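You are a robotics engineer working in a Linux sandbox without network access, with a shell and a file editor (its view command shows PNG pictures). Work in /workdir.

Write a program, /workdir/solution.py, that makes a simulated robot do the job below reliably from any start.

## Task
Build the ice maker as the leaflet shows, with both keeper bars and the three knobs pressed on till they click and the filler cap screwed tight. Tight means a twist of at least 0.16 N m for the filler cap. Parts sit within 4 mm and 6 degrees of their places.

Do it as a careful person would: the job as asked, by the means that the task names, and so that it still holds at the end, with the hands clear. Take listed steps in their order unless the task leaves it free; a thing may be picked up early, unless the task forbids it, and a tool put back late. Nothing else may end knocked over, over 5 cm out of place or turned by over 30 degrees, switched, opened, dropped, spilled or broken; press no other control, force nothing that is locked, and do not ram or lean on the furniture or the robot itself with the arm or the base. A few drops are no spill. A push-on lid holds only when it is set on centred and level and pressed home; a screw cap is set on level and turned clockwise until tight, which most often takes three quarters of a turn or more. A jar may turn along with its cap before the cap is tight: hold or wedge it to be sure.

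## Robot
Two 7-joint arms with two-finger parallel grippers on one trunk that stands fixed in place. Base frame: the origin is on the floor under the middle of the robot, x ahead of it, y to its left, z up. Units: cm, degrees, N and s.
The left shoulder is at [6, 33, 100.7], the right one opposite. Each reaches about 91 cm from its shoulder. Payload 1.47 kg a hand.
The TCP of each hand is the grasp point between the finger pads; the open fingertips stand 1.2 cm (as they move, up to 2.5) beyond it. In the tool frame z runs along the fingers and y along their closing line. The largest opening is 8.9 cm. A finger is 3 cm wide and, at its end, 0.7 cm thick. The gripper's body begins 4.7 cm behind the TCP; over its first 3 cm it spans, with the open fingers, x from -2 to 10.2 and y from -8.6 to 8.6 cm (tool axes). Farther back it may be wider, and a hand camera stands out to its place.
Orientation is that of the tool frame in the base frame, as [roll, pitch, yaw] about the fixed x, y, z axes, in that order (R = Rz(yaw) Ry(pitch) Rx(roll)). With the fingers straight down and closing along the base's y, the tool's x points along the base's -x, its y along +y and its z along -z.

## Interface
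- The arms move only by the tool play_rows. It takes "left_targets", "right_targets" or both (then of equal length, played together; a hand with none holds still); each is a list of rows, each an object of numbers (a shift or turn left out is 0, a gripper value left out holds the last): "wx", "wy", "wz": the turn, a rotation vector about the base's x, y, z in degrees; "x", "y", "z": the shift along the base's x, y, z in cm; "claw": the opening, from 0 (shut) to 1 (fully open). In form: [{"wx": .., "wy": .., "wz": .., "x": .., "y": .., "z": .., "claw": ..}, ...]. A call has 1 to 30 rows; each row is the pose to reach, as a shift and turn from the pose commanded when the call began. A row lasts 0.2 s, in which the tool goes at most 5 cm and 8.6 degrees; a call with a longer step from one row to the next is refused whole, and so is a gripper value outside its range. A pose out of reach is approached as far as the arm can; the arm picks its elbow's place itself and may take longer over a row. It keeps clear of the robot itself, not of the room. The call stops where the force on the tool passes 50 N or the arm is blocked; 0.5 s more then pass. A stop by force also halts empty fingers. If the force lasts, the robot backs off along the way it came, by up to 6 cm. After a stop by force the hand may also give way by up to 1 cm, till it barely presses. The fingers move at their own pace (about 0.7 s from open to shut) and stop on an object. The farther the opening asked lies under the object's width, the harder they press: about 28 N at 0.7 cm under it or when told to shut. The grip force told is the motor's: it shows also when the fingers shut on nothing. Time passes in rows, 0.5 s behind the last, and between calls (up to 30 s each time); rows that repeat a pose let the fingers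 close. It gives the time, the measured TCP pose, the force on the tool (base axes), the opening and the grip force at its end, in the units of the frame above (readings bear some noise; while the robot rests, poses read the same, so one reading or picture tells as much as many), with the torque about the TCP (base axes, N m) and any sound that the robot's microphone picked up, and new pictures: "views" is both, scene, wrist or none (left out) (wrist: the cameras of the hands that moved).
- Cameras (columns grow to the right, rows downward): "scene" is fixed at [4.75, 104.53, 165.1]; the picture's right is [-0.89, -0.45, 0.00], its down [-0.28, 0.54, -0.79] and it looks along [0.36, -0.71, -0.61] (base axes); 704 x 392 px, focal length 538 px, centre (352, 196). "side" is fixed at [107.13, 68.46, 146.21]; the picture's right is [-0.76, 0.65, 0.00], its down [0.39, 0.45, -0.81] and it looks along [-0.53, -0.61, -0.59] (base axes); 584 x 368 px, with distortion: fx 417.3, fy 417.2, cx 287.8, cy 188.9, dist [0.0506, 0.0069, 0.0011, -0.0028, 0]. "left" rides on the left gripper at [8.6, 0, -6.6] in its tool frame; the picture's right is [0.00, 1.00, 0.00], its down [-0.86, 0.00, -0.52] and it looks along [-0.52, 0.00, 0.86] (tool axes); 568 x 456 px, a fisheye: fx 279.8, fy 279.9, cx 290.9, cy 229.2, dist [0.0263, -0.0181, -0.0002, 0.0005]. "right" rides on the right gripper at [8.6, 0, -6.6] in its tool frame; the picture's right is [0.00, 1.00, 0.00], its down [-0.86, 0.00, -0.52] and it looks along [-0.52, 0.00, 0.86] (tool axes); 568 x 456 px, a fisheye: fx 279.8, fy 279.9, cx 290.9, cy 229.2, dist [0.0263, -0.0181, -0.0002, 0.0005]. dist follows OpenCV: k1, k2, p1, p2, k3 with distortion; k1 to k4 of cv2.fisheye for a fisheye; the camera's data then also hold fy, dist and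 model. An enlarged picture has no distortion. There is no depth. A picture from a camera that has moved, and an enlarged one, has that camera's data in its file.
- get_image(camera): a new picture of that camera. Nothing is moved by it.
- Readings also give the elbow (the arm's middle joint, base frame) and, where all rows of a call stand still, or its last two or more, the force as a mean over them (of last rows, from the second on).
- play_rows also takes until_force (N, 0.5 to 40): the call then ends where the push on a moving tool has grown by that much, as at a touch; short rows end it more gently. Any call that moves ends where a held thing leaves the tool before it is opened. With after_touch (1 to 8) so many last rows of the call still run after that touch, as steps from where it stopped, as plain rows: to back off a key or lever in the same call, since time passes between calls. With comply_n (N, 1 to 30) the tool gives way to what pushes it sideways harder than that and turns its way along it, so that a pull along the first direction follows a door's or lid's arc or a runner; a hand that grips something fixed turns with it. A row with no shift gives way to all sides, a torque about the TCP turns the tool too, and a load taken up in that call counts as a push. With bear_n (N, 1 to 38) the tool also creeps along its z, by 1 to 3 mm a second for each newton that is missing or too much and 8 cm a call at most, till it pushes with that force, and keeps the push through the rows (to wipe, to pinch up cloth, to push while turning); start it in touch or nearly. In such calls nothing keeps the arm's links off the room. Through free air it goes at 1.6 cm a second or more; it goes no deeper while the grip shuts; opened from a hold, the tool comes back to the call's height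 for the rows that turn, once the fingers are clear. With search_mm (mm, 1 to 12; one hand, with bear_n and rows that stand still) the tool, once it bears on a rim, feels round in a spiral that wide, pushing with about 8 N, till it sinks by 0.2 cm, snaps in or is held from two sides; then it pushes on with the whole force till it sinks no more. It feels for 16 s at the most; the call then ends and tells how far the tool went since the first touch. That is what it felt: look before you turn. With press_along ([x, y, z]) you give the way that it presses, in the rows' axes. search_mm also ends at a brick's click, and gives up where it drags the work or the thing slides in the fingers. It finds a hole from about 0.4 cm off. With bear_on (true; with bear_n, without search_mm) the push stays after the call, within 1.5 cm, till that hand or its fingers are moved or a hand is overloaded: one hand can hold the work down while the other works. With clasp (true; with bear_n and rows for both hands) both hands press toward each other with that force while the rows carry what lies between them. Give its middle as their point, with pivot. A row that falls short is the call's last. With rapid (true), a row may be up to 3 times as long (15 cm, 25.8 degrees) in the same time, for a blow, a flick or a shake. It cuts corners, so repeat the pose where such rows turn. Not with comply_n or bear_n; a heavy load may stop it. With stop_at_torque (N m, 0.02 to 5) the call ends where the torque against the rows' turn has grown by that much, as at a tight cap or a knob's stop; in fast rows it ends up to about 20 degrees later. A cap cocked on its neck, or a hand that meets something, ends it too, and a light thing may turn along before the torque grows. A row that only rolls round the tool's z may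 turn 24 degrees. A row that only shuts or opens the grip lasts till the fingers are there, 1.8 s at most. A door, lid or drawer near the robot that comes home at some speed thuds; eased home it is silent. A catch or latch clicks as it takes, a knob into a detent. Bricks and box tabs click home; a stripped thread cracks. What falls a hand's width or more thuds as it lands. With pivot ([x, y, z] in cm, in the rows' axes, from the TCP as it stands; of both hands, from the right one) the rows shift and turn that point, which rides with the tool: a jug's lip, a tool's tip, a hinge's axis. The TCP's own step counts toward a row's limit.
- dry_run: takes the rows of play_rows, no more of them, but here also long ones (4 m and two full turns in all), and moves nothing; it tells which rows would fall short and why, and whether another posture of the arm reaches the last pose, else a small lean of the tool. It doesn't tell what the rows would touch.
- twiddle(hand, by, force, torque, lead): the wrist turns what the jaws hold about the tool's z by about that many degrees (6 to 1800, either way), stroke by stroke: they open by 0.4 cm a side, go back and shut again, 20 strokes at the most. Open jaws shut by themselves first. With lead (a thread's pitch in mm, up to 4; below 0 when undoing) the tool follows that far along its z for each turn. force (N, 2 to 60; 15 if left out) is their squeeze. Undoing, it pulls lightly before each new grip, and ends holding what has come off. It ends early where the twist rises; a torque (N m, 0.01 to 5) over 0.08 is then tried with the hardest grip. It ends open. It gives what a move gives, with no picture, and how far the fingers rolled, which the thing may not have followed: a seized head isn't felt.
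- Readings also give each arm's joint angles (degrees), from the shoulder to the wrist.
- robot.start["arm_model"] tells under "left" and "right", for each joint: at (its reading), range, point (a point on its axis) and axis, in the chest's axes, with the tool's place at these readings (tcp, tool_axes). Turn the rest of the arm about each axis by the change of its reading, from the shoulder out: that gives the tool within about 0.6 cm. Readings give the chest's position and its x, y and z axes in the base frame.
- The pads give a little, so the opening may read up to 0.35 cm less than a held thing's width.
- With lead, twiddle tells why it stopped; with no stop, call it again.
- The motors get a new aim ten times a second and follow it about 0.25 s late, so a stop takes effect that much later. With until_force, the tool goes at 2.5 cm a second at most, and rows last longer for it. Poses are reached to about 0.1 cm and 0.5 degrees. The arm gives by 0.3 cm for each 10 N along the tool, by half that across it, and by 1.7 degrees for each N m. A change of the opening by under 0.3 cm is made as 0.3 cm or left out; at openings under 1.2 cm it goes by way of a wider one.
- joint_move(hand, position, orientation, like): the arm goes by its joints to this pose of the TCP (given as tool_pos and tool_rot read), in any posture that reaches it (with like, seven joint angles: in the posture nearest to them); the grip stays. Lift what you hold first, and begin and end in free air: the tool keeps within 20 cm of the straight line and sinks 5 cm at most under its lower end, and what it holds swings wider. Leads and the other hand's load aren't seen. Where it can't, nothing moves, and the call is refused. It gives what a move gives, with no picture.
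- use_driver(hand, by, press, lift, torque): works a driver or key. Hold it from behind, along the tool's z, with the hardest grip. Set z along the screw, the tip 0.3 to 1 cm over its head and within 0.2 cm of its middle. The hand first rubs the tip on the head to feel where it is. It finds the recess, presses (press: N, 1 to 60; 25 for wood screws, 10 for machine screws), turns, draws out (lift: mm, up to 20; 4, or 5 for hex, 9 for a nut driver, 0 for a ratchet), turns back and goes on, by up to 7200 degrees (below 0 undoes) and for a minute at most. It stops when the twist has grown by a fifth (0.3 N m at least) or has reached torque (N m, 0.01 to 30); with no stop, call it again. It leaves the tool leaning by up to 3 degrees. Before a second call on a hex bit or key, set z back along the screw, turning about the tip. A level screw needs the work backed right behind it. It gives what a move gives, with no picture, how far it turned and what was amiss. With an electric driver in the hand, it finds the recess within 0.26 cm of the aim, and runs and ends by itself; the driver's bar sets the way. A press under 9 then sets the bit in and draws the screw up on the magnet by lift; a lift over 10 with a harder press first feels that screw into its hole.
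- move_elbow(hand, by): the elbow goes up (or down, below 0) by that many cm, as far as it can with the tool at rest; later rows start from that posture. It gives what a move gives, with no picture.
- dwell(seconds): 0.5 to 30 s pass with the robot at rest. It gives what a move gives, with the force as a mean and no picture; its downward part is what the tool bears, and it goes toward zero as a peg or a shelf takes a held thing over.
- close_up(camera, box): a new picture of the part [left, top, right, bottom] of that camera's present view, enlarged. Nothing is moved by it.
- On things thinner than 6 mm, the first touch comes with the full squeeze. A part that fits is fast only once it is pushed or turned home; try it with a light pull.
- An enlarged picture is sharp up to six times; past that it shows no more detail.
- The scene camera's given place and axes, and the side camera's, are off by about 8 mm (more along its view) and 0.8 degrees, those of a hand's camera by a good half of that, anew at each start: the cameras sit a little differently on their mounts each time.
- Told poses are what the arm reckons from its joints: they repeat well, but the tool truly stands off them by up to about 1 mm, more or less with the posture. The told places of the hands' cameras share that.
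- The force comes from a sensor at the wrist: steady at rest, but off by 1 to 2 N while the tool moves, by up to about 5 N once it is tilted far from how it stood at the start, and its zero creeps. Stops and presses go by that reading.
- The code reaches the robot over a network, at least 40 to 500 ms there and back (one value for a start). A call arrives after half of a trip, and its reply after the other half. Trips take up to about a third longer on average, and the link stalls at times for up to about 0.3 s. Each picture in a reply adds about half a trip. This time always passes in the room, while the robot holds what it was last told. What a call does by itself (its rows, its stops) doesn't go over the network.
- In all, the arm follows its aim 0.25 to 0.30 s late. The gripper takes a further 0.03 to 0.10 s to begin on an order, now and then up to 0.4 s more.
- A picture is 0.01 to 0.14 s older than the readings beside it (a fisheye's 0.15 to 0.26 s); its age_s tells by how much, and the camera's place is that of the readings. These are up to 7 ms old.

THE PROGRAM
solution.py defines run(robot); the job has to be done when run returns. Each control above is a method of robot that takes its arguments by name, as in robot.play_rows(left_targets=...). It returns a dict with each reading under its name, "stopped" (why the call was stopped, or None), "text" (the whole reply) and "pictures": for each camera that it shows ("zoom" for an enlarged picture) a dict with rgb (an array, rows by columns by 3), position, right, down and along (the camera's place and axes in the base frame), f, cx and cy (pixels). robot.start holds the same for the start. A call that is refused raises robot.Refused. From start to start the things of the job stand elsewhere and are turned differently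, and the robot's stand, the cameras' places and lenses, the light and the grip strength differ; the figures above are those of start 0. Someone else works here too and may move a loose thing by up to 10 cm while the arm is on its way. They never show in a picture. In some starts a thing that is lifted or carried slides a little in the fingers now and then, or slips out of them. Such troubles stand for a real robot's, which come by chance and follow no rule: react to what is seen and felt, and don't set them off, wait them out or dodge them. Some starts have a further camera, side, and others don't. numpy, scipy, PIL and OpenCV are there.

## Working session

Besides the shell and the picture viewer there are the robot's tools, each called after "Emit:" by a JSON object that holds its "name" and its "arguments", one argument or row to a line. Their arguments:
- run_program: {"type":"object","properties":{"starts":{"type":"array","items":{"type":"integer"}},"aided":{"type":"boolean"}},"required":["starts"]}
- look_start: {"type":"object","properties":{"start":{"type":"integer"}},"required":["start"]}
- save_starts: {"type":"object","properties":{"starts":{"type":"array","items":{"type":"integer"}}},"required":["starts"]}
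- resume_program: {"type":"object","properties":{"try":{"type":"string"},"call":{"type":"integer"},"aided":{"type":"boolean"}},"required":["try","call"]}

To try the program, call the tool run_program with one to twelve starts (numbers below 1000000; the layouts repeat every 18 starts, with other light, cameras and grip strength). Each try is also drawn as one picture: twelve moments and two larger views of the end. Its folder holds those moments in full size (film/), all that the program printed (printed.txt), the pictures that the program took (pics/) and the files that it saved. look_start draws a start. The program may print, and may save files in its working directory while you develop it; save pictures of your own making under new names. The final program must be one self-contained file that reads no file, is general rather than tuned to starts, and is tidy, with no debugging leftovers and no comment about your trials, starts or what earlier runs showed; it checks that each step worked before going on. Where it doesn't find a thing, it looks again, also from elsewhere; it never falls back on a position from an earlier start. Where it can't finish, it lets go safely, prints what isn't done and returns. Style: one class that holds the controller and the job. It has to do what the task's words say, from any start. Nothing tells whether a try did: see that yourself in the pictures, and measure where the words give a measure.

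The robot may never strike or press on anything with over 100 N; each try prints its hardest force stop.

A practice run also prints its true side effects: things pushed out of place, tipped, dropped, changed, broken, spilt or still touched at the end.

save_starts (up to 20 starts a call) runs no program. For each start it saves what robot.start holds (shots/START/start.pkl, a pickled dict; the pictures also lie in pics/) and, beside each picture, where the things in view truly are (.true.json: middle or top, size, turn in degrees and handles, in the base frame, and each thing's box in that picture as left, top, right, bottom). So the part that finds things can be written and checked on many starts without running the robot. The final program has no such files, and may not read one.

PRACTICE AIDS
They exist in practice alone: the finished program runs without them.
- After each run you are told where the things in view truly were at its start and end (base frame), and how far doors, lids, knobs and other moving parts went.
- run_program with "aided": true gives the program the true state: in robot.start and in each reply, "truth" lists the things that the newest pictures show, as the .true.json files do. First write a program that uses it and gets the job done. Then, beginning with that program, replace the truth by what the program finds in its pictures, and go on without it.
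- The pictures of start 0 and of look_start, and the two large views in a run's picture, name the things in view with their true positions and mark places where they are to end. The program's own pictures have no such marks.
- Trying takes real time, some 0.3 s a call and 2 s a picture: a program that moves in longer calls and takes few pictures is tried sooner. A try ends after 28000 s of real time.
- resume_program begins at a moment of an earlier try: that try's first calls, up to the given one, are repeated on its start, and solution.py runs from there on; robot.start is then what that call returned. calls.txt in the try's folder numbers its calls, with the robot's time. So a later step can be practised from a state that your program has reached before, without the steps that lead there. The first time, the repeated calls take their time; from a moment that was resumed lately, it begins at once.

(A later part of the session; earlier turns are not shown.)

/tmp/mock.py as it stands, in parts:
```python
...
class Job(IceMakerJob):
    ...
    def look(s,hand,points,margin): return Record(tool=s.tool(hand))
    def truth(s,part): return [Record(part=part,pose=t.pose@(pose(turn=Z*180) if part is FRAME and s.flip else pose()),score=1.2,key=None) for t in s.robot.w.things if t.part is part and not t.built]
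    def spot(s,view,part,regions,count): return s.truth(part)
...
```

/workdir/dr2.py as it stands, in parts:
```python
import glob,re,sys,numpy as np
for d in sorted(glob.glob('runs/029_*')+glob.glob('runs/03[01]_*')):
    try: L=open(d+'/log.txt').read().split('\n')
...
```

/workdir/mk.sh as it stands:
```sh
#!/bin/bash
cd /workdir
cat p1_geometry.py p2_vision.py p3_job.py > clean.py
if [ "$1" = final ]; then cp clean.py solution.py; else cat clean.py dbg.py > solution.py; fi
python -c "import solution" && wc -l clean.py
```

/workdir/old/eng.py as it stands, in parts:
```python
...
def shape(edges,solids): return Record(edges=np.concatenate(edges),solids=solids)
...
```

```bash
cd /workdir && sed -i "s/glob.glob('runs\/029_\*')+glob.glob('runs\/03\[01\]_\*')/glob.glob('runs\/'+sys.argv[1]+'_*')/; s/z(a\[0\])/z(a[-1])/" dr2.py && python dr2.py 032; for s in 152 154; do n=$(grep -n "^> aim" runs/032_start$s/log.txt | head -1 | cut -d: -f1); sed -n "$n,$((n+17))p" runs/032_start$s/log.txt | cut -c1-135; done
```

```text
tart152 held 3.99 n -0.09 a0.74 k0.11 | w -0.34 p-0.3 r-1.3 a0.69 k0.79 | in 0.83 down 0.71 S [0.06, -0.12, 0.02] fr 0.04
tart154 held 3.62 n +0.05 a0.77 k0.79 | w +0.06 p+0.1 r-0.5 a0.78 k0.89 | in 0.83 down 0.54 S [0.01, -0.08, 0.06] fr -0.03
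> aim [0.0, 0.0, 0.5, 0]
   c50 play_ l [36.9, 9.03, 78.92] [179.8, -0.1, 90.5] F[-0.3, -0.1, -1.1] T[0.02, 0.02, 0.01] w1.68 q[123, 55, -86, 139, 68, 62, 81] e
    truth#10 []
    fit#10 drawer at [44.04, 9.07, 75.28] [0.8, 0.1, -89.5] moved [-0.01, -0.07, -0.09] [0.6, -0.3, 0.2] a0.74 n355 t1.00 k0.11 s0.96
    fit#10 drawer at [44.07, 9.03, 75.03] [-0.7, -1.4, -89.7] moved [0.03, -0.12, -0.34] [-1.3, -0.3, -0.0] a0.69 n349 t1.00 k0.79 s1.0
    fit#10 drawer at [44.09, 9.11, 74.95] [0.5, -0.4, -89.5] moved [0.05, -0.04, -0.42] [0.1, -0.4, 0.2] a0.79 n375 t1.00 k0.79 s1.14
  HELD [0.01, 7.18, 3.99] [-0.1, 180.0, -0.5]
   c52 play_ l [37.91, 9.03, 78.74] [-179.6, 0.2, 90.0] F[-0.3, 0.0, -0.7] T[0.01, 0.0, 0.0] w1.68 q[120, 55, -85, 137, 68, 62, 79] e[9
   c53 play_ l [37.9, 9.02, 78.7] [-179.7, -0.5, 90.0] F[-0.2, 0.4, -1.0] T[-0.06, 0.03, -0.01] w1.68 q[120, 55, -84, 137, 67, 62, 80] 
   c54 play_ l [37.87, 9.08, 78.73] [-179.8, 0.0, 90.0] F[-0.2, 0.3, -0.9] T[-0.02, 0.04, -0.01] w1.68 q[120, 55, -85, 137, 68, 62, 80]
   c55 play_ l [39.12, 9.08, 78.72] [-179.7, -0.1, 89.5] F[0.0, 0.1, -0.7] T[0.02, 0.02, 0.0] w1.68 q[117, 55, -83, 135, 67, 62, 79] e[
   c56 play_ l [39.39, 9.0, 78.98] [-179.4, 0.6, 90.0] F[0.0, 0.1, -1.1] T[-0.01, 0.06, 0.0] w1.68 q[116, 55, -84, 135, 67, 63, 79] e[8
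   c57 play_ l [40.37, 9.12, 79.01] [-179.9, -0.4, 90.0] F[-0.5, 0.3, -0.8] T[-0.03, -0.01, 0.0] w1.68 q[115, 55, -83, 133, 66, 62, 79]
   c58 play_ l [40.71, 9.08, 78.77] [-179.6, 0.2, 90.0] F[-0.2, -0.2, -0.2] T[0.1, -0.05, 0.0] w1.68 q[113, 55, -82, 133, 67, 62, 78] e
   c59 play_ l [42.77, 9.06, 78.75] [-179.6, 0.1, 90.0] F[-0.4, 0.3, -0.3] T[0.01, -0.05, 0.0] w1.68 q[109, 56, -81, 129, 67, 64, 77] e
   c60 play_ l [42.83, 9.06, 78.63] [-179.8, -0.1, 90.1] F[-0.5, 0.4, 0.0] T[0.06, -0.12, 0.02] w1.68 q[109, 57, -81, 129, 67, 63, 78] 
   c61 play_ l [42.83, 9.05, 78.63] [-179.8, -0.1, 90.2] F[-0.2, 0.4, 0.1] T[-0.04, -0.05, -0.01] w4.05 q[109, 57, -81, 129, 67, 63, 78
   c62 play_ l [42.85, 9.03, 83.63] [-179.8, -0.1, 90.2] F[0.0, 0.2, -0.1] T[-0.02, -0.01, -0.01] w4.05 q[112, 54, -88, 128, 60, 67, 80
> aim [0.0, 0.0, 0.5, 0]
   c82 play_ l [41.42, 9.0, 79.03] [-179.9, -0.2, -90.1] F[0.3, -0.1, -1.1] T[0.01, 0.13, 0.0] w1.68 q[-37, 31, 70, 134, -45, 43, -23] 
    truth#15 []
    fit#15 drawer at [48.55, 9.01, 75.47] [-0.4, -0.6, -90.0] moved [-0.05, 0.07, 0.05] [-0.5, 0.1, 0.1] a0.77 n290 t0.82 k0.79 s1.04
    fit#15 drawer at [48.54, 9.01, 75.48] [-0.5, -0.6, -90.0] moved [-0.06, 0.07, 0.06] [-0.5, 0.1, 0.1] a0.78 n288 t0.81 k0.89 s1.08
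    fit#15 drawer at [48.58, 9.05, 75.69] [0.3, -0.9, -90.1] moved [-0.02, 0.11, 0.26] [-0.2, -0.5, -0.0] a0.73 n276 t0.82 k0.68 s1.01
  HELD [-0.03, -7.12, 3.62] [-179.9, 0.2, 0.0]
   c84 play_ l [42.61, 9.03, 78.36] [179.8, 0.3, -90.2] F[-0.1, 0.0, -1.1] T[0.0, 0.07, 0.0] w1.68 q[-34, 33, 67, 132, -46, 44, -23] e[
   c85 play_ l [42.51, 8.93, 78.4] [179.8, -0.2, -90.2] F[0.0, -0.1, -1.2] T[0.02, 0.07, 0.0] w1.68 q[-34, 33, 67, 132, -46, 44, -23] e
   c86 play_ l [42.51, 8.92, 78.41] [179.8, -0.2, -90.2] F[0.0, -0.1, -1.2] T[0.0, 0.08, 0.0] w1.68 q[-34, 33, 67, 132, -46, 44, -23] e
   c87 play_ l [43.78, 9.07, 78.42] [-180.0, 0.4, -90.2] F[-0.1, -0.1, -1.1] T[0.02, 0.07, -0.01] w1.68 q[-32, 34, 65, 130, -47, 45, -2
   c88 play_ l [44.03, 8.95, 78.68] [-180.0, -0.1, -90.2] F[0.1, -0.1, -1.1] T[0.01, 0.1, 0.0] w1.68 q[-33, 34, 66, 129, -46, 45, -24] 
   c89 play_ l [45.02, 8.93, 78.72] [179.8, 0.0, -90.2] F[0.0, 0.0, -1.3] T[-0.01, 0.08, 0.0] w1.68 q[-32, 35, 65, 127, -46, 46, -25] e
   c90 play_ l [45.35, 9.01, 78.43] [179.8, 0.0, -90.1] F[0.0, -0.1, -1.0] T[0.02, 0.08, 0.0] w1.68 q[-31, 36, 64, 127, -47, 46, -25] e
   c91 play_ l [47.43, 9.04, 78.47] [179.8, 0.0, -90.2] F[-0.1, -0.1, -1.3] T[0.02, 0.05, 0.0] w1.68 q[-29, 38, 62, 123, -47, 48, -27] 
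   c92 play_ l [47.49, 8.99, 78.18] [-179.9, 0.0, -90.1] F[0.1, 0.2, -0.1] T[0.01, -0.08, 0.06] w1.68 q[-29, 38, 61, 123, -47, 47, -27]
   c93 play_ l [47.49, 9.0, 78.17] [179.7, -0.1, -90.1] F[0.0, 0.0, 0.0] T[0.01, 0.01, 0.0] w4.04 q[-29, 38, 61, 123, -47, 47, -27] e[3
   c94 play_ l [47.41, 8.99, 83.14] [179.7, -0.1, -90.1] F[-0.1, -0.2, -0.1] T[0.03, -0.01, -0.01] w4.04 q[-35, 33, 69, 122, -40, 52, -
```

```bash
cd /workdir && ./mk.sh final && cmp clean.py solution.py && awk 'length>100' solution.py | wc -l; grep -n -i -E "debug|trial|start [0-9]|pickle|open\(|truth|imwrite|TODO" solution.py; python -m pyflakes solution.py 2>&1 | head; grep -n "^class \|^import\|^from" solution.py; sed -n 1,40p solution.py; timeout 200 python mock.py 0 2 2>&1 | tail -6 | cut -c1-200; cp solution.py old/solution_033.py
```

```text
1962 clean.py
0
python3.13: No module named pyflakes
6:from types import SimpleNamespace as Record
8:import cv2
9:import numpy as np
10:from scipy.optimize import least_squares
11:from scipy.spatial.transform import Rotation
815:class IceMakerJob:
"""Builds the ice maker: drawer, trays, keeper bars, knobs, cover, strainer and filler cap.

Every part has an edge model, which is searched for and fitted in the pictures of the hand
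cameras. Poses are 4x4 matrices; units are cm, degrees and N.
"""
from types import SimpleNamespace as Record

import cv2
import numpy as np
from scipy.optimize import least_squares
from scipy.spatial.transform import Rotation

# ---------------------------------------------------------------------------- geometry

X, Y, Z = np.eye(3)
inv = np.linalg.inv
norm = np.linalg.norm


def vec(*values):
    return np.array(values, float)


def unit(v):
    return v / np.maximum(norm(v, axis=-1, keepdims=True), 1e-9)


def pose(place=(0, 0, 0), turn=(0, 0, 0)):
    """The pose (or stack of poses) with this place and rotation vector."""
    place, turn = np.broadcast_arrays(np.array(place, float), np.array(turn, float))
    m = np.zeros(place.shape[:-1] + (4, 4))
    m[..., :3, :3] = Rotation.from_rotvec(turn.copy(), degrees=True).as_matrix()
    m[..., :3, 3] = place
    m[..., 3, 3] = 1
    return m


def turn_of(m):
    return Rotation.from_matrix(m[:3, :3]).as_rotvec(degrees=True)

    if found and self.is_convincing(found):
                 ~~~~~~~~~~~~~~~~~~^^^^^^^
  File "/workdir/clean.py", line 1154, in is_convincing
    shows_handle = part is DRAWER and found.tint > 0.95
                                      ^^^^^^^^^^
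AttributeError: 'types.SimpleNamespace' object has no attribute 'tint'
```

```bash
cd /workdir && grep -n "key=None" mock.py | cut -c1-160; sed -i 's/key=None/key=None,tint=1/' mock.py; timeout 250 python mock.py 0 3 2>&1 | tail -6 | cut -c1-200
```

```text
118:    def truth(s,part): return [Record(part=part,pose=t.pose@(pose(turn=Z*180) if part is FRAME and s.flip else pose()),score=1.2,key=None) for t in s.robot.
0 edge 39 F(60,8,-170) ok  7s
1 edge 36 F(64,7,-28) ok  7s
2 edge 32 F(51,11,82) ok  8s
```

Emit:
{"name": "run_program", "arguments": {
  "starts": [159,160,161,162,163,164,165,166,167,168,169,170]
}}

```text
start 159: the program ran to its end; ended at 843 s after 463 calls; force stops 0; side effects: none; picture: runs/033_start159/film.png
truly, at the start (base frame, cm): ice maker frame middle [56.2, 13.3, 80.0], turned 90.0 degrees; ice drawer middle [37.2, 46.1, 77.0], turned 82.0 degrees; ice tray middle [58.0, -8.7, 76.5], turned -87.0 degrees; ice tray middle [58.5, -17.5, 76.5], turned -87.0 degrees; ice tray middle [58.9, -26.3, 76.5], turned -87.0 degrees; ice maker cover middle [61.9, 39.1, 76.7], turned 83.0 degrees; water strainer middle [37.1, -23.7, 76.3], turned -87.0 degrees; keeper bar middle [47.0, -18.1, 75.4], turned -87.0 degrees; keeper bar middle [41.6, -11.4, 75.4], turned 92.0 degrees; twist knob middle [35.9, -6.9, 76.2], turned -87.0 degrees; twist knob middle [36.2, -12.5, 76.2], turned -87.0 degrees; twist knob middle [36.5, -18.1, 76.2], turned -87.0 degrees; filler cap middle [37.5, -30.1, 76.3], turned -87.0 degrees; ice maker parts board middle [50.3, -18.0, 74.5], turned -87.0 degrees; ice maker top board middle [50.0, 42.6, 74.4], turned -95.0 degrees
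truly, at the end (base frame, cm): ice maker frame middle [43.5, 12.5, 80.0], turned 1.0 degrees; ice drawer middle [43.4, 11.7, 76.7], turned 1.0 degrees; ice tray middle [50.1, 11.5, 82.3], turned 1.0 degrees; ice tray middle [43.5, 11.4, 82.3], turned 1.0 degrees; ice tray middle [37.0, 11.3, 82.3], turned 1.0 degrees; ice maker cover middle [43.6, 12.4, 86.2], turned 1.0 degrees; water strainer middle [43.6, 12.4, 88.2], turned -56.0 degrees; keeper bar middle [43.6, 6.2, 83.8], turned -179.0 degrees; keeper bar middle [43.4, 18.8, 83.8], turned 1.0 degrees; twist knob middle [50.2, 3.9, 82.4], turned 1.0 degrees; twist knob middle [37.1, 3.7, 82.4], turned 1.0 degrees; twist knob middle [43.6, 3.8, 82.4], turned 1.0 degrees; filler cap middle [43.6, 12.4, 88.8], turned 132.0 degrees; ice maker top board middle [50.0, 42.6, 74.4], turned -95.0 degrees; ice maker parts board middle [50.3, -18.0, 74.5], turned -87.0 degrees; pepper relish jar middle [44.7, 78.5, 76.1], turned -99.0 degrees
The ice maker is built.

start 160: the program ran to its end; ended at 960 s after 448 calls; force stops 0; side effects: none; picture: runs/033_start160/film.png
truly, at the start (base frame, cm): ice maker frame middle [54.2, 5.6, 80.0], turned -130.0 degrees; ice drawer middle [42.2, 33.0, 77.0], turned -89.0 degrees; ice tray middle [58.1, -14.2, 76.5], turned -90.0 degrees; ice tray middle [58.1, -23.0, 76.5], turned -90.0 degrees; ice tray middle [58.1, -31.8, 76.5], turned -90.0 degrees; ice maker cover middle [60.1, 33.3, 76.8], turned -89.0 degrees; water strainer middle [36.5, -28.0, 76.3], turned -90.0 degrees; keeper bar middle [46.6, -23.0, 75.4], turned -90.0 degrees; keeper bar middle [42.4, -23.0, 75.4], turned -90.0 degrees; twist knob middle [36.2, -11.2, 76.2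], turned -90.0 degrees; twist knob middle [36.2, -16.8, 76.2], turned -90.0 degrees; twist knob middle [36.2, -22.4, 76.2], turned -90.0 degrees; filler cap middle [36.5, -34.4, 76.3], turned -90.0 degrees; ice maker parts board middle [50.0, -23.0, 74.5], turned -90.0 degrees
truly, at the end (base frame, cm): ice maker frame middle [44.1, 5.6, 80.0], turned 0.0 degrees; ice drawer middle [44.2, 4.8, 76.7], turned 0.0 degrees; ice tray middle [50.6, 4.4, 82.3], turned 0.0 degrees; ice tray middle [44.1, 4.5, 82.3], turned -1.0 degrees; ice tray middle [37.4, 4.5, 82.3], turned -1.0 degrees; ice maker cover middle [44.2, 5.5, 86.2], turned 180.0 degrees; water strainer middle [44.1, 5.5, 88.2], turned -56.0 degrees; keeper bar middle [44.1, 11.9, 83.8], turned 180.0 degrees; keeper bar middle [44.0, -0.7, 83.8], turned 180.0 degrees; twist knob middle [50.6, -3.2, 82.4], turned 0.0 degrees; twist knob middle [44.0, -3.1, 82.4], turned -1.0 degrees; twist knob middle [37.4, -3.0, 82.4], turned -1.0 degrees; filler cap middle [44.2, 5.5, 88.8], turned 126.0 degrees; ice maker parts board middle [50.0, -23.0, 74.5], turned -90.0 degrees; ice maker top board middle [51.2, 33.2, 74.4], turned -89.0 degrees; pepper relish jar middle [44.7, 73.5, 76.1], turned -99.0 degrees
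The ice maker is built.

start 161: the program ran to its end; ended at 843 s after 423 calls; force stops 0; side effects: none; picture: runs/033_start161/film.png
truly, at the start (base frame, cm): ice maker frame middle [58.7, 6.3, 80.0], turned -19.0 degrees; ice drawer middle [52.5, 38.8, 77.0], turned -104.0 degrees; ice tray middle [68.1, -14.2, 76.5], turned -90.0 degrees; ice tray middle [68.1, -23.0, 76.5], turned -90.0 degrees; ice tray middle [68.1, -31.8, 76.5], turned -90.0 degrees; ice maker cover middle [69.9, 34.4, 76.8], turned -104.0 degrees; water strainer middle [46.5, -28.0, 76.3], turned -90.0 degrees; keeper bar middle [56.6, -23.0, 75.4], turned -90.0 degrees; keeper bar middle [52.4, -23.0, 75.4], turned -90.0 degrees; twist knob middle [46.2, -11.2, 76.2], turned -90.0 degrees; twist knob middle [46.2, -16.8, 76.2], turned -90.0 degrees; twist knob middle [46.2, -22.4, 76.2], turned -90.0 degrees; filler cap middle [46.5, -34.4, 76.3], turned -90.0 degrees; ice maker parts board middle [60.0, -23.0, 74.5], turned -90.0 degrees
truly, at the end (base frame, cm): ice maker frame middle [53.5, 4.1, 80.0], turned 2.0 degrees; ice drawer middle [53.4, 3.2, 76.7], turned 2.0 degrees; ice tray middle [60.1, 3.2, 82.3], turned 2.0 degrees; ice tray middle [53.6, 3.0, 82.3], turned 2.0 degrees; ice tray middle [47.0, 2.8, 82.3], turned 2.0 degrees; ice maker cover middle [53.6, 4.0, 86.2], turned -178.0 degrees; water strainer middle [53.7, 4.0, 88.2], turned -58.0 degrees; keeper bar middle [53.3, 10.4, 83.8], turned -178.0 degrees; keeper bar middle [53.8, -2.2, 83.8], turned -177.0 degrees; twist knob middle [60.4, -4.3, 82.4], turned 2.0 degrees; twist knob middle [53.8, -4.6, 82.4], turned 2.0 degrees; twist knob middle [47.2, -4.8, 82.4], turned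 2.0 degrees; filler cap middle [53.6, 4.0, 88.8], turned 130.0 degrees; ice maker parts board middle [60.0, -23.0, 74.5], turned -90.0 degrees; ice maker top board middle [61.2, 36.6, 74.4], turned -104.0 degrees; lemon curd jar middle [46.5, 73.5, 76.1], turned -90.0 degrees
The ice maker is built.

start 162: the program ran to its end; ended at 844 s after 447 calls; force stops 0; side effects: none; picture: runs/033_start162/film.png
truly, at the start (base frame, cm): ice maker frame middle [63.7, 5.3, 80.0], turned -37.0 degrees; ice drawer middle [58.3, 41.4, 77.0], turned -98.0 degrees; ice tray middle [73.1, -14.2, 76.5], turned -90.0 degrees; ice tray middle [73.1, -23.0, 76.5], turned -90.0 degrees; ice tray middle [73.2, -31.8, 76.5], turned -90.0 degrees; ice maker cover middle [73.4, 32.4, 76.8], turned -99.0 degrees; water strainer middle [47.2, -27.4, 75.9], turned -172.0 degrees; keeper bar middle [61.6, -23.0, 75.4], turned -90.0 degrees; keeper bar middle [57.4, -23.0, 75.4], turned -90.0 degrees; twist knob middle [51.2, -11.2, 76.2], turned -90.0 degrees; twist knob middle [51.2, -16.8, 76.2], turned -90.0 degrees; twist knob middle [51.2, -22.4, 76.2], turned -90.0 degrees; filler cap middle [47.7, -35.5, 76.1], turned 9.0 degrees; ice maker parts board middle [65.0, -23.0, 74.5], turned -90.0 degrees; ice maker top board middle [64.6, 33.8, 74.4], turned -99.0 degrees
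truly, at the end (base frame, cm): ice maker frame middle [58.5, 5.0, 80.0], turned 1.0 degrees; ice drawer middle [58.4, 4.2, 76.7], turned 1.0 degrees; ice tray middle [65.1, 4.1, 82.3], turned 1.0 degrees; ice tray middle [58.5, 3.9, 82.3], turned 1.0 degrees; ice tray middle [51.9, 3.8, 82.3], turned 1.0 degrees; ice maker cover middle [58.6, 4.9, 86.2], turned -179.0 degrees; water strainer middle [58.7, 5.0, 88.2], turned -142.0 degrees; keeper bar middle [58.6, -1.3, 83.8], turned -179.0 degrees; keeper bar middle [58.4, 11.3, 83.8], turned -179.0 degrees; twist knob middle [65.2, -3.5, 82.4], turned 1.0 degrees; twist knob middle [58.6, -3.6, 82.4], turned 1.0 degrees; twist knob middle [52.0, -3.8, 82.4], turned 1.0 degrees; filler cap middle [58.6, 4.9, 88.8], turned -133.0 degrees; ice maker parts board middle [65.0, -23.0, 74.5], turned -90.0 degrees; lemon curd jar middle [51.5, 73.5, 76.1], turned -90.0 degrees; ice maker top board middle [64.6, 33.8, 74.4], turned -99.0 degrees
keeper bar: the grip missed
The ice maker is built.

start 163: the program ran to its end; ended at 798 s after 415 calls; force stops 0; side effects: none; picture: runs/033_start163/film.png
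truly, at the start (base frame, cm): ice maker frame middle [51.2, 10.7, 80.0], turned -25.0 degrees; ice drawer middle [41.3, 43.6, 77.0], turned 98.0 degrees; ice tray middle [58.1, -9.2, 76.5], turned -90.0 degrees; ice tray middle [58.1, -18.0, 76.5], turned -90.0 degrees; ice tray middle [58.2, -26.8, 76.5], turned -90.0 degrees; ice maker cover middle [59.6, 35.6, 76.8], turned -95.0 degrees; water strainer middle [36.5, -23.0, 76.3], turned -90.0 degrees; keeper bar middle [46.6, -18.0, 75.4], turned -90.0 degrees; keeper bar middle [42.4, -18.0, 75.4], turned -90.0 degrees; twist knob middle [36.2, -6.2, 76.2], turned -90.0 degrees; twist knob middle [36.2, -11.8, 76.2], turned -90.0 degrees; twist knob middle [36.2, -17.4, 76.2], turned -90.0 degrees; filler cap middle [35.0, -29.8, 76.3], turned -170.0 degrees; ice maker parts board middle [50.0, -18.0, 74.5], turned -90.0 degrees; ice maker top board middle [50.7, 36.4, 74.4], turned -95.0 degrees; ice maker leaflet middle [83.5, 14.9, 87.3], turned -95.0 degrees
truly, at the end (base frame, cm): ice maker frame middle [43.1, 11.1, 80.0], turned 0.0 degrees; ice drawer middle [42.9, 10.3, 76.7], turned 0.0 degrees; ice tray middle [49.6, 10.0, 82.3], turned 0.0 degrees; ice tray middle [43.0, 10.0, 82.3], turned 0.0 degrees; ice tray middle [36.4, 10.0, 82.3], turned 0.0 degrees; ice maker cover middle [43.2, 11.0, 86.2], turned 180.0 degrees; water strainer middle [43.2, 11.1, 88.2], turned -61.0 degrees; keeper bar middle [43.1, 17.4, 83.8], turned 180.0 degrees; keeper bar middle [43.0, 4.8, 83.8], turned 180.0 degrees; twist knob middle [49.6, 2.4, 82.4], turned 0.0 degrees; twist knob middle [43.0, 2.4, 82.4], turned 0.0 degrees; twist knob middle [36.4, 2.5, 82.4], turned 0.0 degrees; filler cap middle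 [43.2, 11.0, 88.8], turned 49.0 degrees; ice maker parts board middle [50.0, -18.0, 74.5], turned -90.0 degrees; ice maker top board middle [50.7, 36.4, 74.4], turned -95.0 degrees; pepper relish jar middle [44.7, 78.5, 76.1], turned -99.0 degrees
The ice maker is built.

start 164: the program ran to its end; ended at 838 s after 435 calls; force stops 0; side effects: none; picture: runs/033_start164/film.png
truly, at the start (base frame, cm): ice maker frame middle [65.1, 5.7, 80.0], turned -12.0 degrees; ice drawer middle [53.5, 36.0, 77.0], turned -91.0 degrees; ice tray middle [73.1, -13.7, 76.5], turned -89.0 degrees; ice tray middle [73.3, -22.5, 76.5], turned -89.0 degrees; ice tray middle [73.4, -31.3, 76.5], turned -89.0 degrees; ice maker cover middle [73.6, 31.8, 76.8], turned 94.0 degrees; water strainer middle [51.7, -27.8, 76.3], turned -89.0 degrees; keeper bar middle [61.7, -22.6, 75.4], turned -89.0 degrees; keeper bar middle [57.5, -22.7, 75.4], turned -89.0 degrees; twist knob middle [51.2, -11.0, 76.2], turned -89.0 degrees; twist knob middle [51.2, -16.6, 76.2], turned -89.0 degrees; twist knob middle [51.3, -22.2, 76.2], turned -89.0 degrees; filler cap middle [48.5, -35.5, 76.1], turned 174.0 degrees
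truly, at the end (base frame, cm): ice maker frame middle [57.7, 5.5, 80.0], turned 0.0 degrees; ice drawer middle [57.6, 4.7, 76.7], turned 0.0 degrees; ice tray middle [64.2, 4.5, 82.3], turned 0.0 degrees; ice tray middle [57.7, 4.5, 82.3], turned 0.0 degrees; ice tray middle [51.1, 4.5, 82.3], turned 0.0 degrees; ice maker cover middle [57.8, 5.4, 86.2], turned 0.0 degrees; water strainer middle [57.9, 5.5, 88.2], turned -60.0 degrees; keeper bar middle [57.7, 11.8, 83.8], turned -180.0 degrees; keeper bar middle [57.7, -0.8, 83.8], turned -180.0 degrees; twist knob middle [64.2, -3.1, 82.4], turned 0.0 degrees; twist knob middle [57.6, -3.1, 82.4], turned 0.0 degrees; twist knob middle [51.0, -3.1, 82.4], turned 0.0 degrees; filler cap middle [57.8, 5.4, 88.8], turned 33.0 degrees; ice maker top board middle [62.5, 35.8, 74.4], turned -91.0 degrees; ice maker parts board middle [65.1, -22.6, 74.5], turned -89.0 degrees; lemon curd jar middle [51.5, 73.5, 76.1], turned -90.0 degrees
tray: stopped in row 6 (right hand): the held thing left the tool; the commanded pose is now the measured one
The ice maker is built.

start 165: the program ran to its end; ended at 747 s after 438 calls; force stops 0; side effects: none; picture: runs/033_start165/film.png
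truly, at the start (base frame, cm): ice maker frame middle [54.8, 4.8, 80.0], turned -1.0 degrees; ice drawer middle [47.3, 34.0, 77.0], turned -93.0 degrees; ice tray middle [63.1, -14.2, 76.5], turned -90.0 degrees; ice tray middle [63.1, -23.0, 76.5], turned -90.0 degrees; ice tray middle [63.1, -31.8, 76.5], turned -90.0 degrees; ice maker cover middle [65.2, 32.9, 76.8], turned -93.0 degrees; water strainer middle [41.5, -28.0, 76.3], turned -90.0 degrees; keeper bar middle [51.6, -23.0, 75.4], turned -90.0 degrees; keeper bar middle [47.4, -23.0, 75.4], turned -90.0 degrees; twist knob middle [41.2, -11.2, 76.2], turned -90.0 degrees; twist knob middle [41.2, -16.8, 76.2], turned -90.0 degrees; twist knob middle [41.2, -22.4, 76.2], turned -90.0 degrees; filler cap middle [41.5, -34.4, 76.3], turned -90.0 degrees; ice maker parts board middle [55.0, -23.0, 74.5], turned -90.0 degrees; ice maker top board middle [56.3, 33.5, 74.4], turned -93.0 degrees
truly, at the end (base frame, cm): ice maker frame middle [48.4, 5.0, 80.0], turned 0.0 degrees; ice drawer middle [48.5, 4.2, 76.7], turned 0.0 degrees; ice tray middle [55.0, 4.0, 82.3], turned 0.0 degrees; ice tray middle [48.4, 3.9, 82.3], turned 0.0 degrees; ice tray middle [41.8, 3.9, 82.3], turned 0.0 degrees; ice maker cover middle [48.5, 4.9, 86.2], turned -180.0 degrees; water strainer middle [48.6, 5.0, 88.2], turned -59.0 degrees; keeper bar middle [48.4, 11.3, 83.8], turned -180.0 degrees; keeper bar middle [48.4, -1.3, 83.8], turned -180.0 degrees; twist knob middle [55.0, -3.6, 82.4], turned 0.0 degrees; twist knob middle [48.4, -3.6, 82.4], turned 0.0 degrees; twist knob middle [41.8, -3.6, 82.4], turned 0.0 degrees; filler cap middle [48.5, 4.9, 88.8], turned 128.0 degrees; ice maker parts board middle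 [55.0, -23.0, 74.5], turned -90.0 degrees; ice maker top board middle [56.3, 33.5, 74.4], turned -93.0 degrees; lemon curd jar middle [41.5, 73.5, 76.1], turned -90.0 degrees
keeper bar: the holes missed the pegs
The ice maker is built.

start 166: the program ran to its end; ended at 762 s after 420 calls; force stops 0; side effects: none; picture: runs/033_start166/film.png
truly, at the start (base frame, cm): ice maker frame middle [64.6, 16.3, 80.0], turned -4.0 degrees; ice drawer middle [51.4, 43.9, 77.0], turned -100.0 degrees; ice tray middle [68.1, -9.2, 76.5], turned -90.0 degrees; ice tray middle [68.1, -18.0, 76.5], turned -90.0 degrees; ice tray middle [68.2, -26.8, 76.5], turned -90.0 degrees; ice maker cover middle [69.1, 40.8, 76.8], turned -100.0 degrees; water strainer middle [46.5, -23.0, 76.3], turned -90.0 degrees; keeper bar middle [56.6, -18.0, 75.4], turned -90.0 degrees; keeper bar middle [52.8, -8.6, 75.4], turned -94.0 degrees; twist knob middle [46.2, -6.2, 76.2], turned -90.0 degrees; twist knob middle [46.2, -11.8, 76.2], turned -90.0 degrees; twist knob middle [46.2, -17.4, 76.2], turned -90.0 degrees; filler cap middle [46.5, -29.4, 76.3], turned -90.0 degrees; ice maker parts board middle [60.0, -18.0, 74.5], turned -90.0 degrees
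truly, at the end (base frame, cm): ice maker frame middle [52.7, 15.4, 80.0], turned 2.0 degrees; ice drawer middle [52.6, 14.6, 76.7], turned 1.0 degrees; ice tray middle [59.3, 14.6, 82.3], turned 2.0 degrees; ice tray middle [52.7, 14.4, 82.3], turned 2.0 degrees; ice tray middle [46.1, 14.2, 82.3], turned 1.0 degrees; ice maker cover middle [52.8, 15.3, 86.2], turned -178.0 degrees; water strainer middle [52.8, 15.3, 88.2], turned -57.0 degrees; keeper bar middle [52.9, 9.1, 83.8], turned -178.0 degrees; keeper bar middle [52.5, 21.7, 83.8], turned -178.0 degrees; twist knob middle [59.5, 7.0, 82.4], turned 2.0 degrees; twist knob middle [52.9, 6.8, 82.4], turned 2.0 degrees; twist knob middle [46.3, 6.6, 82.4], turned 1.0 degrees; filler cap middle [52.8, 15.3, 88.8], turned 130.0 degrees; ice maker top board middle [60.3, 42.3, 74.4], turned -100.0 degrees; ice maker parts board middle [60.0, -18.0, 74.5], turned -90.0 degrees; lemon curd jar middle [46.5, 78.5, 76.1], turned -90.0 degrees
The ice maker is built.

start 167: the program ran to its end; ended at 879 s after 418 calls; force stops 0; side effects: none; picture: runs/033_start167/film.png
truly, at the start (base frame, cm): ice maker frame middle [58.6, 8.7, 80.0], turned 85.0 degrees; ice drawer middle [46.5, 35.7, 77.0], turned -90.0 degrees; ice tray middle [63.1, -9.2, 76.5], turned -90.0 degrees; ice tray middle [63.1, -18.0, 76.5], turned -90.0 degrees; ice tray middle [63.2, -26.8, 76.5], turned -90.0 degrees; ice maker cover middle [67.5, 33.7, 76.8], turned -90.0 degrees; water strainer middle [41.5, -23.0, 76.3], turned -90.0 degrees; keeper bar middle [51.6, -18.0, 75.4], turned -90.0 degrees; keeper bar middle [48.1, -25.5, 75.4], turned -85.0 degrees; twist knob middle [41.2, -6.2, 76.2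], turned -90.0 degrees; twist knob middle [41.2, -11.8, 76.2], turned -90.0 degrees; twist knob middle [41.2, -17.4, 76.2], turned -90.0 degrees; filler cap middle [41.5, -29.4, 76.3], turned -90.0 degrees; ice maker parts board middle [55.0, -18.0, 74.5], turned -90.0 degrees
truly, at the end (base frame, cm): ice maker frame middle [47.8, 10.2, 80.0], turned 1.0 degrees; ice drawer middle [47.8, 9.3, 76.7], turned 1.0 degrees; ice tray middle [54.3, 9.2, 82.3], turned 1.0 degrees; ice tray middle [47.8, 9.1, 82.3], turned 1.0 degrees; ice tray middle [41.2, 9.0, 82.3], turned 1.0 degrees; ice maker cover middle [47.9, 10.1, 86.2], turned -179.0 degrees; water strainer middle [47.9, 10.1, 88.2], turned -60.0 degrees; keeper bar middle [47.7, 16.5, 83.8], turned -179.0 degrees; keeper bar middle [47.9, 3.9, 83.8], turned -179.0 degrees; twist knob middle [54.5, 1.6, 82.4], turned 1.0 degrees; twist knob middle [47.9, 1.5, 82.4], turned 1.0 degrees; twist knob middle [41.3, 1.4, 82.4], turned 1.0 degrees; filler cap middle [47.9, 10.1, 88.8], turned 130.0 degrees; ice maker parts board middle [55.0, -18.0, 74.5], turned -90.0 degrees; ice maker top board middle [58.6, 33.7, 74.4], turned -90.0 degrees; lemon curd jar middle [41.5, 78.5, 76.1], turned -90.0 degrees
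The ice maker is built.

start 168: the program ran to its end; ended at 972 s after 482 calls; force stops 0; side effects: none; picture: runs/033_start168/film.png
truly, at the start (base frame, cm): ice maker frame middle [62.6, 9.7, 80.0], turned -18.0 degrees; ice drawer middle [53.2, 41.0, 77.0], turned -91.0 degrees; ice tray middle [67.7, -9.0, 76.5], turned -87.0 degrees; ice tray middle [68.2, -17.8, 76.5], turned -87.0 degrees; ice tray middle [68.7, -26.5, 76.5], turned -87.0 degrees; ice maker cover middle [71.1, 40.7, 76.8], turned -91.0 degrees; water strainer middle [46.9, -24.0, 76.3], turned -87.0 degrees; keeper bar middle [56.7, -18.4, 75.4], turned -87.0 degrees; keeper bar middle [52.5, -18.7, 75.4], turned -87.0 degrees; twist knob middle [45.7, -7.2, 76.2], turned -87.0 degrees; twist knob middle [46.0, -12.8, 76.2], turned -87.0 degrees; twist knob middle [46.3, -18.4, 76.2], turned -87.0 degrees; filler cap middle [47.3, -30.4, 76.3], turned -87.0 degrees
truly, at the end (base frame, cm): ice maker frame middle [52.9, 10.3, 80.0], turned 2.0 degrees; ice drawer middle [53.0, 9.5, 76.7], turned 2.0 degrees; ice tray middle [59.5, 9.4, 82.3], turned 2.0 degrees; ice tray middle [52.9, 9.2, 82.3], turned 2.0 degrees; ice tray middle [46.3, 9.0, 82.3], turned 2.0 degrees; ice maker cover middle [53.0, 10.2, 86.2], turned -178.0 degrees; water strainer middle [53.0, 10.3, 88.2], turned -71.0 degrees; keeper bar middle [52.7, 16.6, 83.8], turned -178.0 degrees; keeper bar middle [53.1, 4.0, 83.8], turned -178.0 degrees; twist knob middle [59.8, 1.8, 82.4], turned 2.0 degrees; twist knob middle [53.2, 1.7, 82.4], turned 2.0 degrees; twist knob middle [46.6, 1.4, 82.4], turned 2.0 degrees; filler cap middle [53.0, 10.2, 88.8], turned 133.0 degrees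; ice maker top board middle [62.2, 40.9, 74.4], turned -91.0 degrees; ice maker parts board middle [60.1, -18.2, 74.5], turned -87.0 degrees; lemon curd jar middle [46.5, 78.5, 76.1], turned -90.0 degrees
moving the frame: stopped in row 5 (left hand): the held thing left the tool; the commanded pose is now the measured one
knob: stopped in row 12 (right hand): the held thing left the tool; the commanded pose is now the measured one
strainer: stopped in row 12 (right hand): the held thing left the tool; the commanded pose is now the measured one
The ice maker is built.

start 169: the program ran to its end; ended at 767 s after 417 calls; force stops 0; side effects: none; picture: runs/033_start169/film.png
truly, at the start (base frame, cm): ice maker frame middle [71.9, 2.6, 80.0], turned -37.0 degrees; ice drawer middle [55.1, 29.8, 77.0], turned -87.0 degrees; ice tray middle [71.8, -18.9, 76.5], turned -86.0 degrees; ice tray middle [72.4, -27.7, 76.5], turned -86.0 degrees; ice tray middle [72.9, -36.5, 76.5], turned -86.0 degrees; ice maker cover middle [73.0, 30.7, 76.8], turned -87.0 degrees; water strainer middle [51.1, -34.0, 76.3], turned -86.0 degrees; keeper bar middle [60.9, -28.4, 75.4], turned -86.0 degrees; keeper bar middle [56.7, -28.7, 75.4], turned -86.0 degrees; twist knob middle [49.7, -17.3, 76.2], turned -86.0 degrees; twist knob middle [50.1, -22.9, 76.2], turned -86.0 degrees; twist knob middle [50.4, -28.5, 76.2], turned -86.0 degrees; filler cap middle [47.4, -40.4, 76.1], turned 14.0 degrees; ice maker parts board middle [64.3, -28.2, 74.5], turned -86.0 degrees; ice maker top board middle [64.1, 30.2, 74.4], turned -87.0 degrees
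truly, at the end (base frame, cm): ice maker frame middle [58.0, 0.7, 80.0], turned 0.0 degrees; ice drawer middle [57.8, -0.1, 76.7], turned 0.0 degrees; ice tray middle [64.5, -0.4, 82.3], turned 0.0 degrees; ice tray middle [57.9, -0.4, 82.3], turned -1.0 degrees; ice tray middle [51.4, -0.3, 82.3], turned 0.0 degrees; ice maker cover middle [58.0, 0.6, 86.2], turned 180.0 degrees; water strainer middle [58.1, 0.6, 88.2], turned -87.0 degrees; keeper bar middle [58.0, 7.0, 83.8], turned 179.0 degrees; keeper bar middle [57.9, -5.6, 83.8], turned 179.0 degrees; twist knob middle [64.5, -8.0, 82.4], turned 0.0 degrees; twist knob middle [57.9, -8.0, 82.4], turned -1.0 degrees; twist knob middle [51.3, -7.9, 82.4], turned 0.0 degrees; filler cap middle [58.0, 0.6, 88.8], turned -128.0 degrees; lemon curd jar middle [51.5, 68.5, 76.1], turned -90.0 degrees; ice maker parts board middle [64.3, -28.2, 74.5], turned -86.0 degrees; pepper relish jar middle [59.7, 68.5, 76.1], turned -99.0 degrees
The ice maker is built.

start 170: the program ran to its end; ended at 108 s after 77 calls; force stops 0; side effects: none; picture: runs/033_start170/film.png
truly, at the start (base frame, cm): ice maker frame middle [60.6, 9.5, 80.0], turned 94.0 degrees; ice drawer middle [52.9, 41.1, 77.0], turned 175.0 degrees; ice tray middle [68.1, -9.2, 76.5], turned -90.0 degrees; ice tray middle [68.1, -18.0, 76.5], turned -90.0 degrees; ice tray middle [68.1, -26.8, 76.5], turned -90.0 degrees; ice maker cover middle [71.6, 38.4, 76.8], turned -95.0 degrees; water strainer middle [46.5, -23.0, 76.3], turned -90.0 degrees; keeper bar middle [56.6, -18.0, 75.4], turned -90.0 degrees; keeper bar middle [52.4, -18.0, 75.4], turned -90.0 degrees; twist knob middle [46.2, -6.2, 76.2],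 turned -90.0 degrees; twist knob middle [46.2, -11.8, 76.2], turned -90.0 degrees; twist knob middle [46.2, -17.4, 76.2], turned -90.0 degrees; filler cap middle [46.5, -29.4, 76.3], turned -90.0 degrees; ice maker parts board middle [60.0, -18.0, 74.5], turned -90.0 degrees
truly, at the end (base frame, cm): ice maker frame middle [59.1, 7.7, 80.4], turned 147.0 degrees; ice drawer middle [52.9, 41.1, 77.0], turned 175.0 degrees; ice tray middle [68.1, -9.2, 76.5], turned -90.0 degrees; ice tray middle [68.1, -18.0, 76.5], turned -90.0 degrees; ice tray middle [68.1, -26.8, 76.5], turned -90.0 degrees; ice maker cover middle [71.6, 38.4, 76.8], turned -95.0 degrees; water strainer middle [46.5, -23.0, 76.3], turned -90.0 degrees; keeper bar middle [56.6, -18.0, 75.4], turned -90.0 degrees; keeper bar middle [52.4, -18.0, 75.4], turned -90.0 degrees; twist knob middle [46.2, -6.2, 76.2], turned -90.0 degrees; twist knob middle [46.2, -11.8, 76.2], turned -90.0 degrees; twist knob middle [46.2, -17.4, 76.2], turned -90.0 degrees; filler cap middle [46.5, -29.4, 76.3], turned -90.0 degrees; ice maker parts board middle [60.0, -18.0, 74.5], turned -90.0 degrees; ice maker top board middle [62.7, 39.2, 74.4], turned -95.0 degrees; pepper relish jar middle [54.7, 78.5, 76.1], turned -99.0 degrees
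moving the frame: stopped in row 14 (left hand): the held thing left the tool; the commanded pose is now the measured one
moving the frame: it is not where it was
moving the frame: it is not where it was
moving the frame: it is not where it was
moving the frame: it is not where it was
moving the frame: it is not where it was
Stopped: moving the frame has failed too often
Not done: drawer, tray, keeper bar, knob, cover, strainer, filler cap, screwing the cap tight
```

View /workdir/runs/033_start170/film.png

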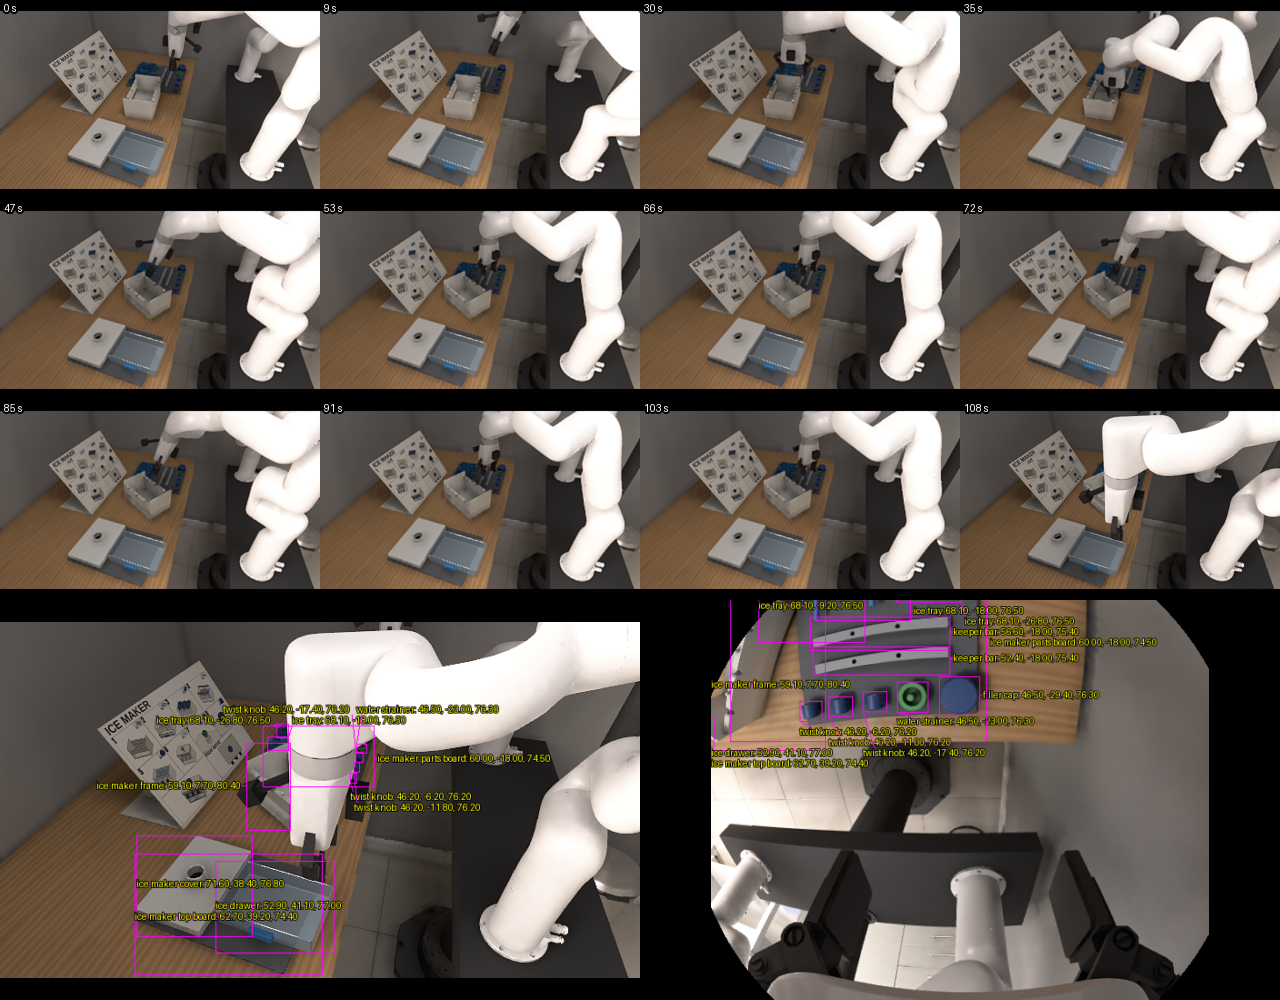

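```bash
cd /workdir; ls runs/033_start170 runs/033_start170/pics | head -70; cut -c1-170 runs/033_start170/calls.txt | sed -n 1,45p
```

```text
runs/033_start170:
calls.txt
film
film.png
pics
printed.txt
solution.py

runs/033_start170/pics:
000_left.json
000_left.png
000_right.json
000_right.png
000_scene.json
000_scene.png
000_side.json
000_side.png
006_zoom.json
006_zoom.png
010_zoom.json
010_zoom.png
013_zoom.json
013_zoom.png
017_zoom.json
017_zoom.png
028_zoom.json
028_zoom.png
033_zoom.json
033_zoom.png
035_zoom.json
035_zoom.png
041_zoom.json
041_zoom.png
046_zoom.json
046_zoom.png
048_zoom.json
048_zoom.png
054_zoom.json
054_zoom.png
059_zoom.json
059_zoom.png
061_zoom.json
061_zoom.png
067_zoom.json
067_zoom.png
072_zoom.json
072_zoom.png
074_zoom.json
074_zoom.png
080_zoom.json
080_zoom.png
085_zoom.json
085_zoom.png
087_zoom.json
087_zoom.png
1 3.4 s joint_move
2 4.4 s play_rows
3 9.1 s joint_move
4 10.1 s play_rows
5 10.2 s close_up
6 14.0 s joint_move
7 15.0 s play_rows
8 15.1 s close_up
9 17.9 s joint_move
10 18.9 s play_rows
11 19.0 s close_up
12 29.6 s joint_move
13 31.0 s play_rows
14 31.1 s close_up
15 32.3 s play_rows
16 35.4 s play_rows
17 36.6 s play_rows
18 39.9 s play_rows
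19 40.9 s play_rows
20 42.2 s play_rows
21 43.9 s joint_move
22 45.0 s play_rows
23 45.0 s close_up
24 47.3 s play_rows
25 49.1 s joint_move
26 50.6 s play_rows
27 50.6 s close_up
28 52.0 s play_rows
29 52.1 s close_up
30 53.4 s play_rows
31 54.7 s play_rows
32 56.5 s joint_move
33 57.6 s play_rows
34 57.6 s close_up
35 60.0 s play_rows
36 61.8 s joint_move
37 63.2 s play_rows
38 63.2 s close_up
39 64.7 s play_rows
40 64.7 s close_up
41 66.0 s play_rows
42 67.2 s play_rows
43 69.1 s joint_move
44 70.1 s play_rows
45 70.2 s close_up
```

```bash
cd /workdir && cat raw.py | head -30; cat runs/033_start170/pics/033_zoom.json | head -c 600; python - <<'E'
import cv2,numpy as np
ims=[cv2.imread(f'runs/033_start170/pics/{n:03d}_zoom.png') for n in (28,33,35)]
ims=[cv2.resize(i,(620,int(i.shape[0]*620/i.shape[1]))) for i in ims]
h=max(i.shape[0] for i in ims);ims=[np.pad(i,((0,h-i.shape[0]),(0,0),(0,0))) for i in ims]
cv2.imwrite('/tmp/a.png',np.hstack(ims))
E
```

```text
# raw.py out cols scale run:n[:boost] ...
import sys,pickle,glob,cv2,numpy as np
out,cols,sc=sys.argv[1],int(sys.argv[2]),float(sys.argv[3]);ims=[];C={}
for a in sys.argv[4:]:
    r,n,*b=a.split(':')
    if r not in C: C[r]={l['n']:l for l in pickle.load(open(glob.glob(f'runs/{r}*')[0]+'/views.pkl','rb'))}
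    im=cv2.imdecode(C[r][int(n)]['pic']['rgb'],1)[...,::-1].copy()
    if b: im=(np.clip(im/160.,0,1)**.6*255).astype(np.uint8)
    s=int(568*sc);k=s/max(im.shape[:2]);im=cv2.resize(im,None,fx=k,fy=k,interpolation=cv2.INTER_AREA);t=np.zeros((s,s,3),np.uint8);t[:im.shape[0],:im.shape[1]]=im[:s,:s]
    cv2.putText(t,a[4:],(3,12),0,.4,(0,255,255));ims.append(t)
while len(ims)%cols: ims.append(ims[0]*0)
cv2.imwrite(out,np.vstack([np.hstack(ims[i:i+cols]) for i in range(0,len(ims),cols)]))
{"position": [60.55, -0.17, 96.44], "right": [-0.5458, -0.838, -0.0002], "down": [-0.7182, 0.4677, 0.5153], "along": [-0.4316, 0.2814, -0.857], "f": 310.1, "cx": 427.6, "cy": 400.0, "age_s": 0.208}
```

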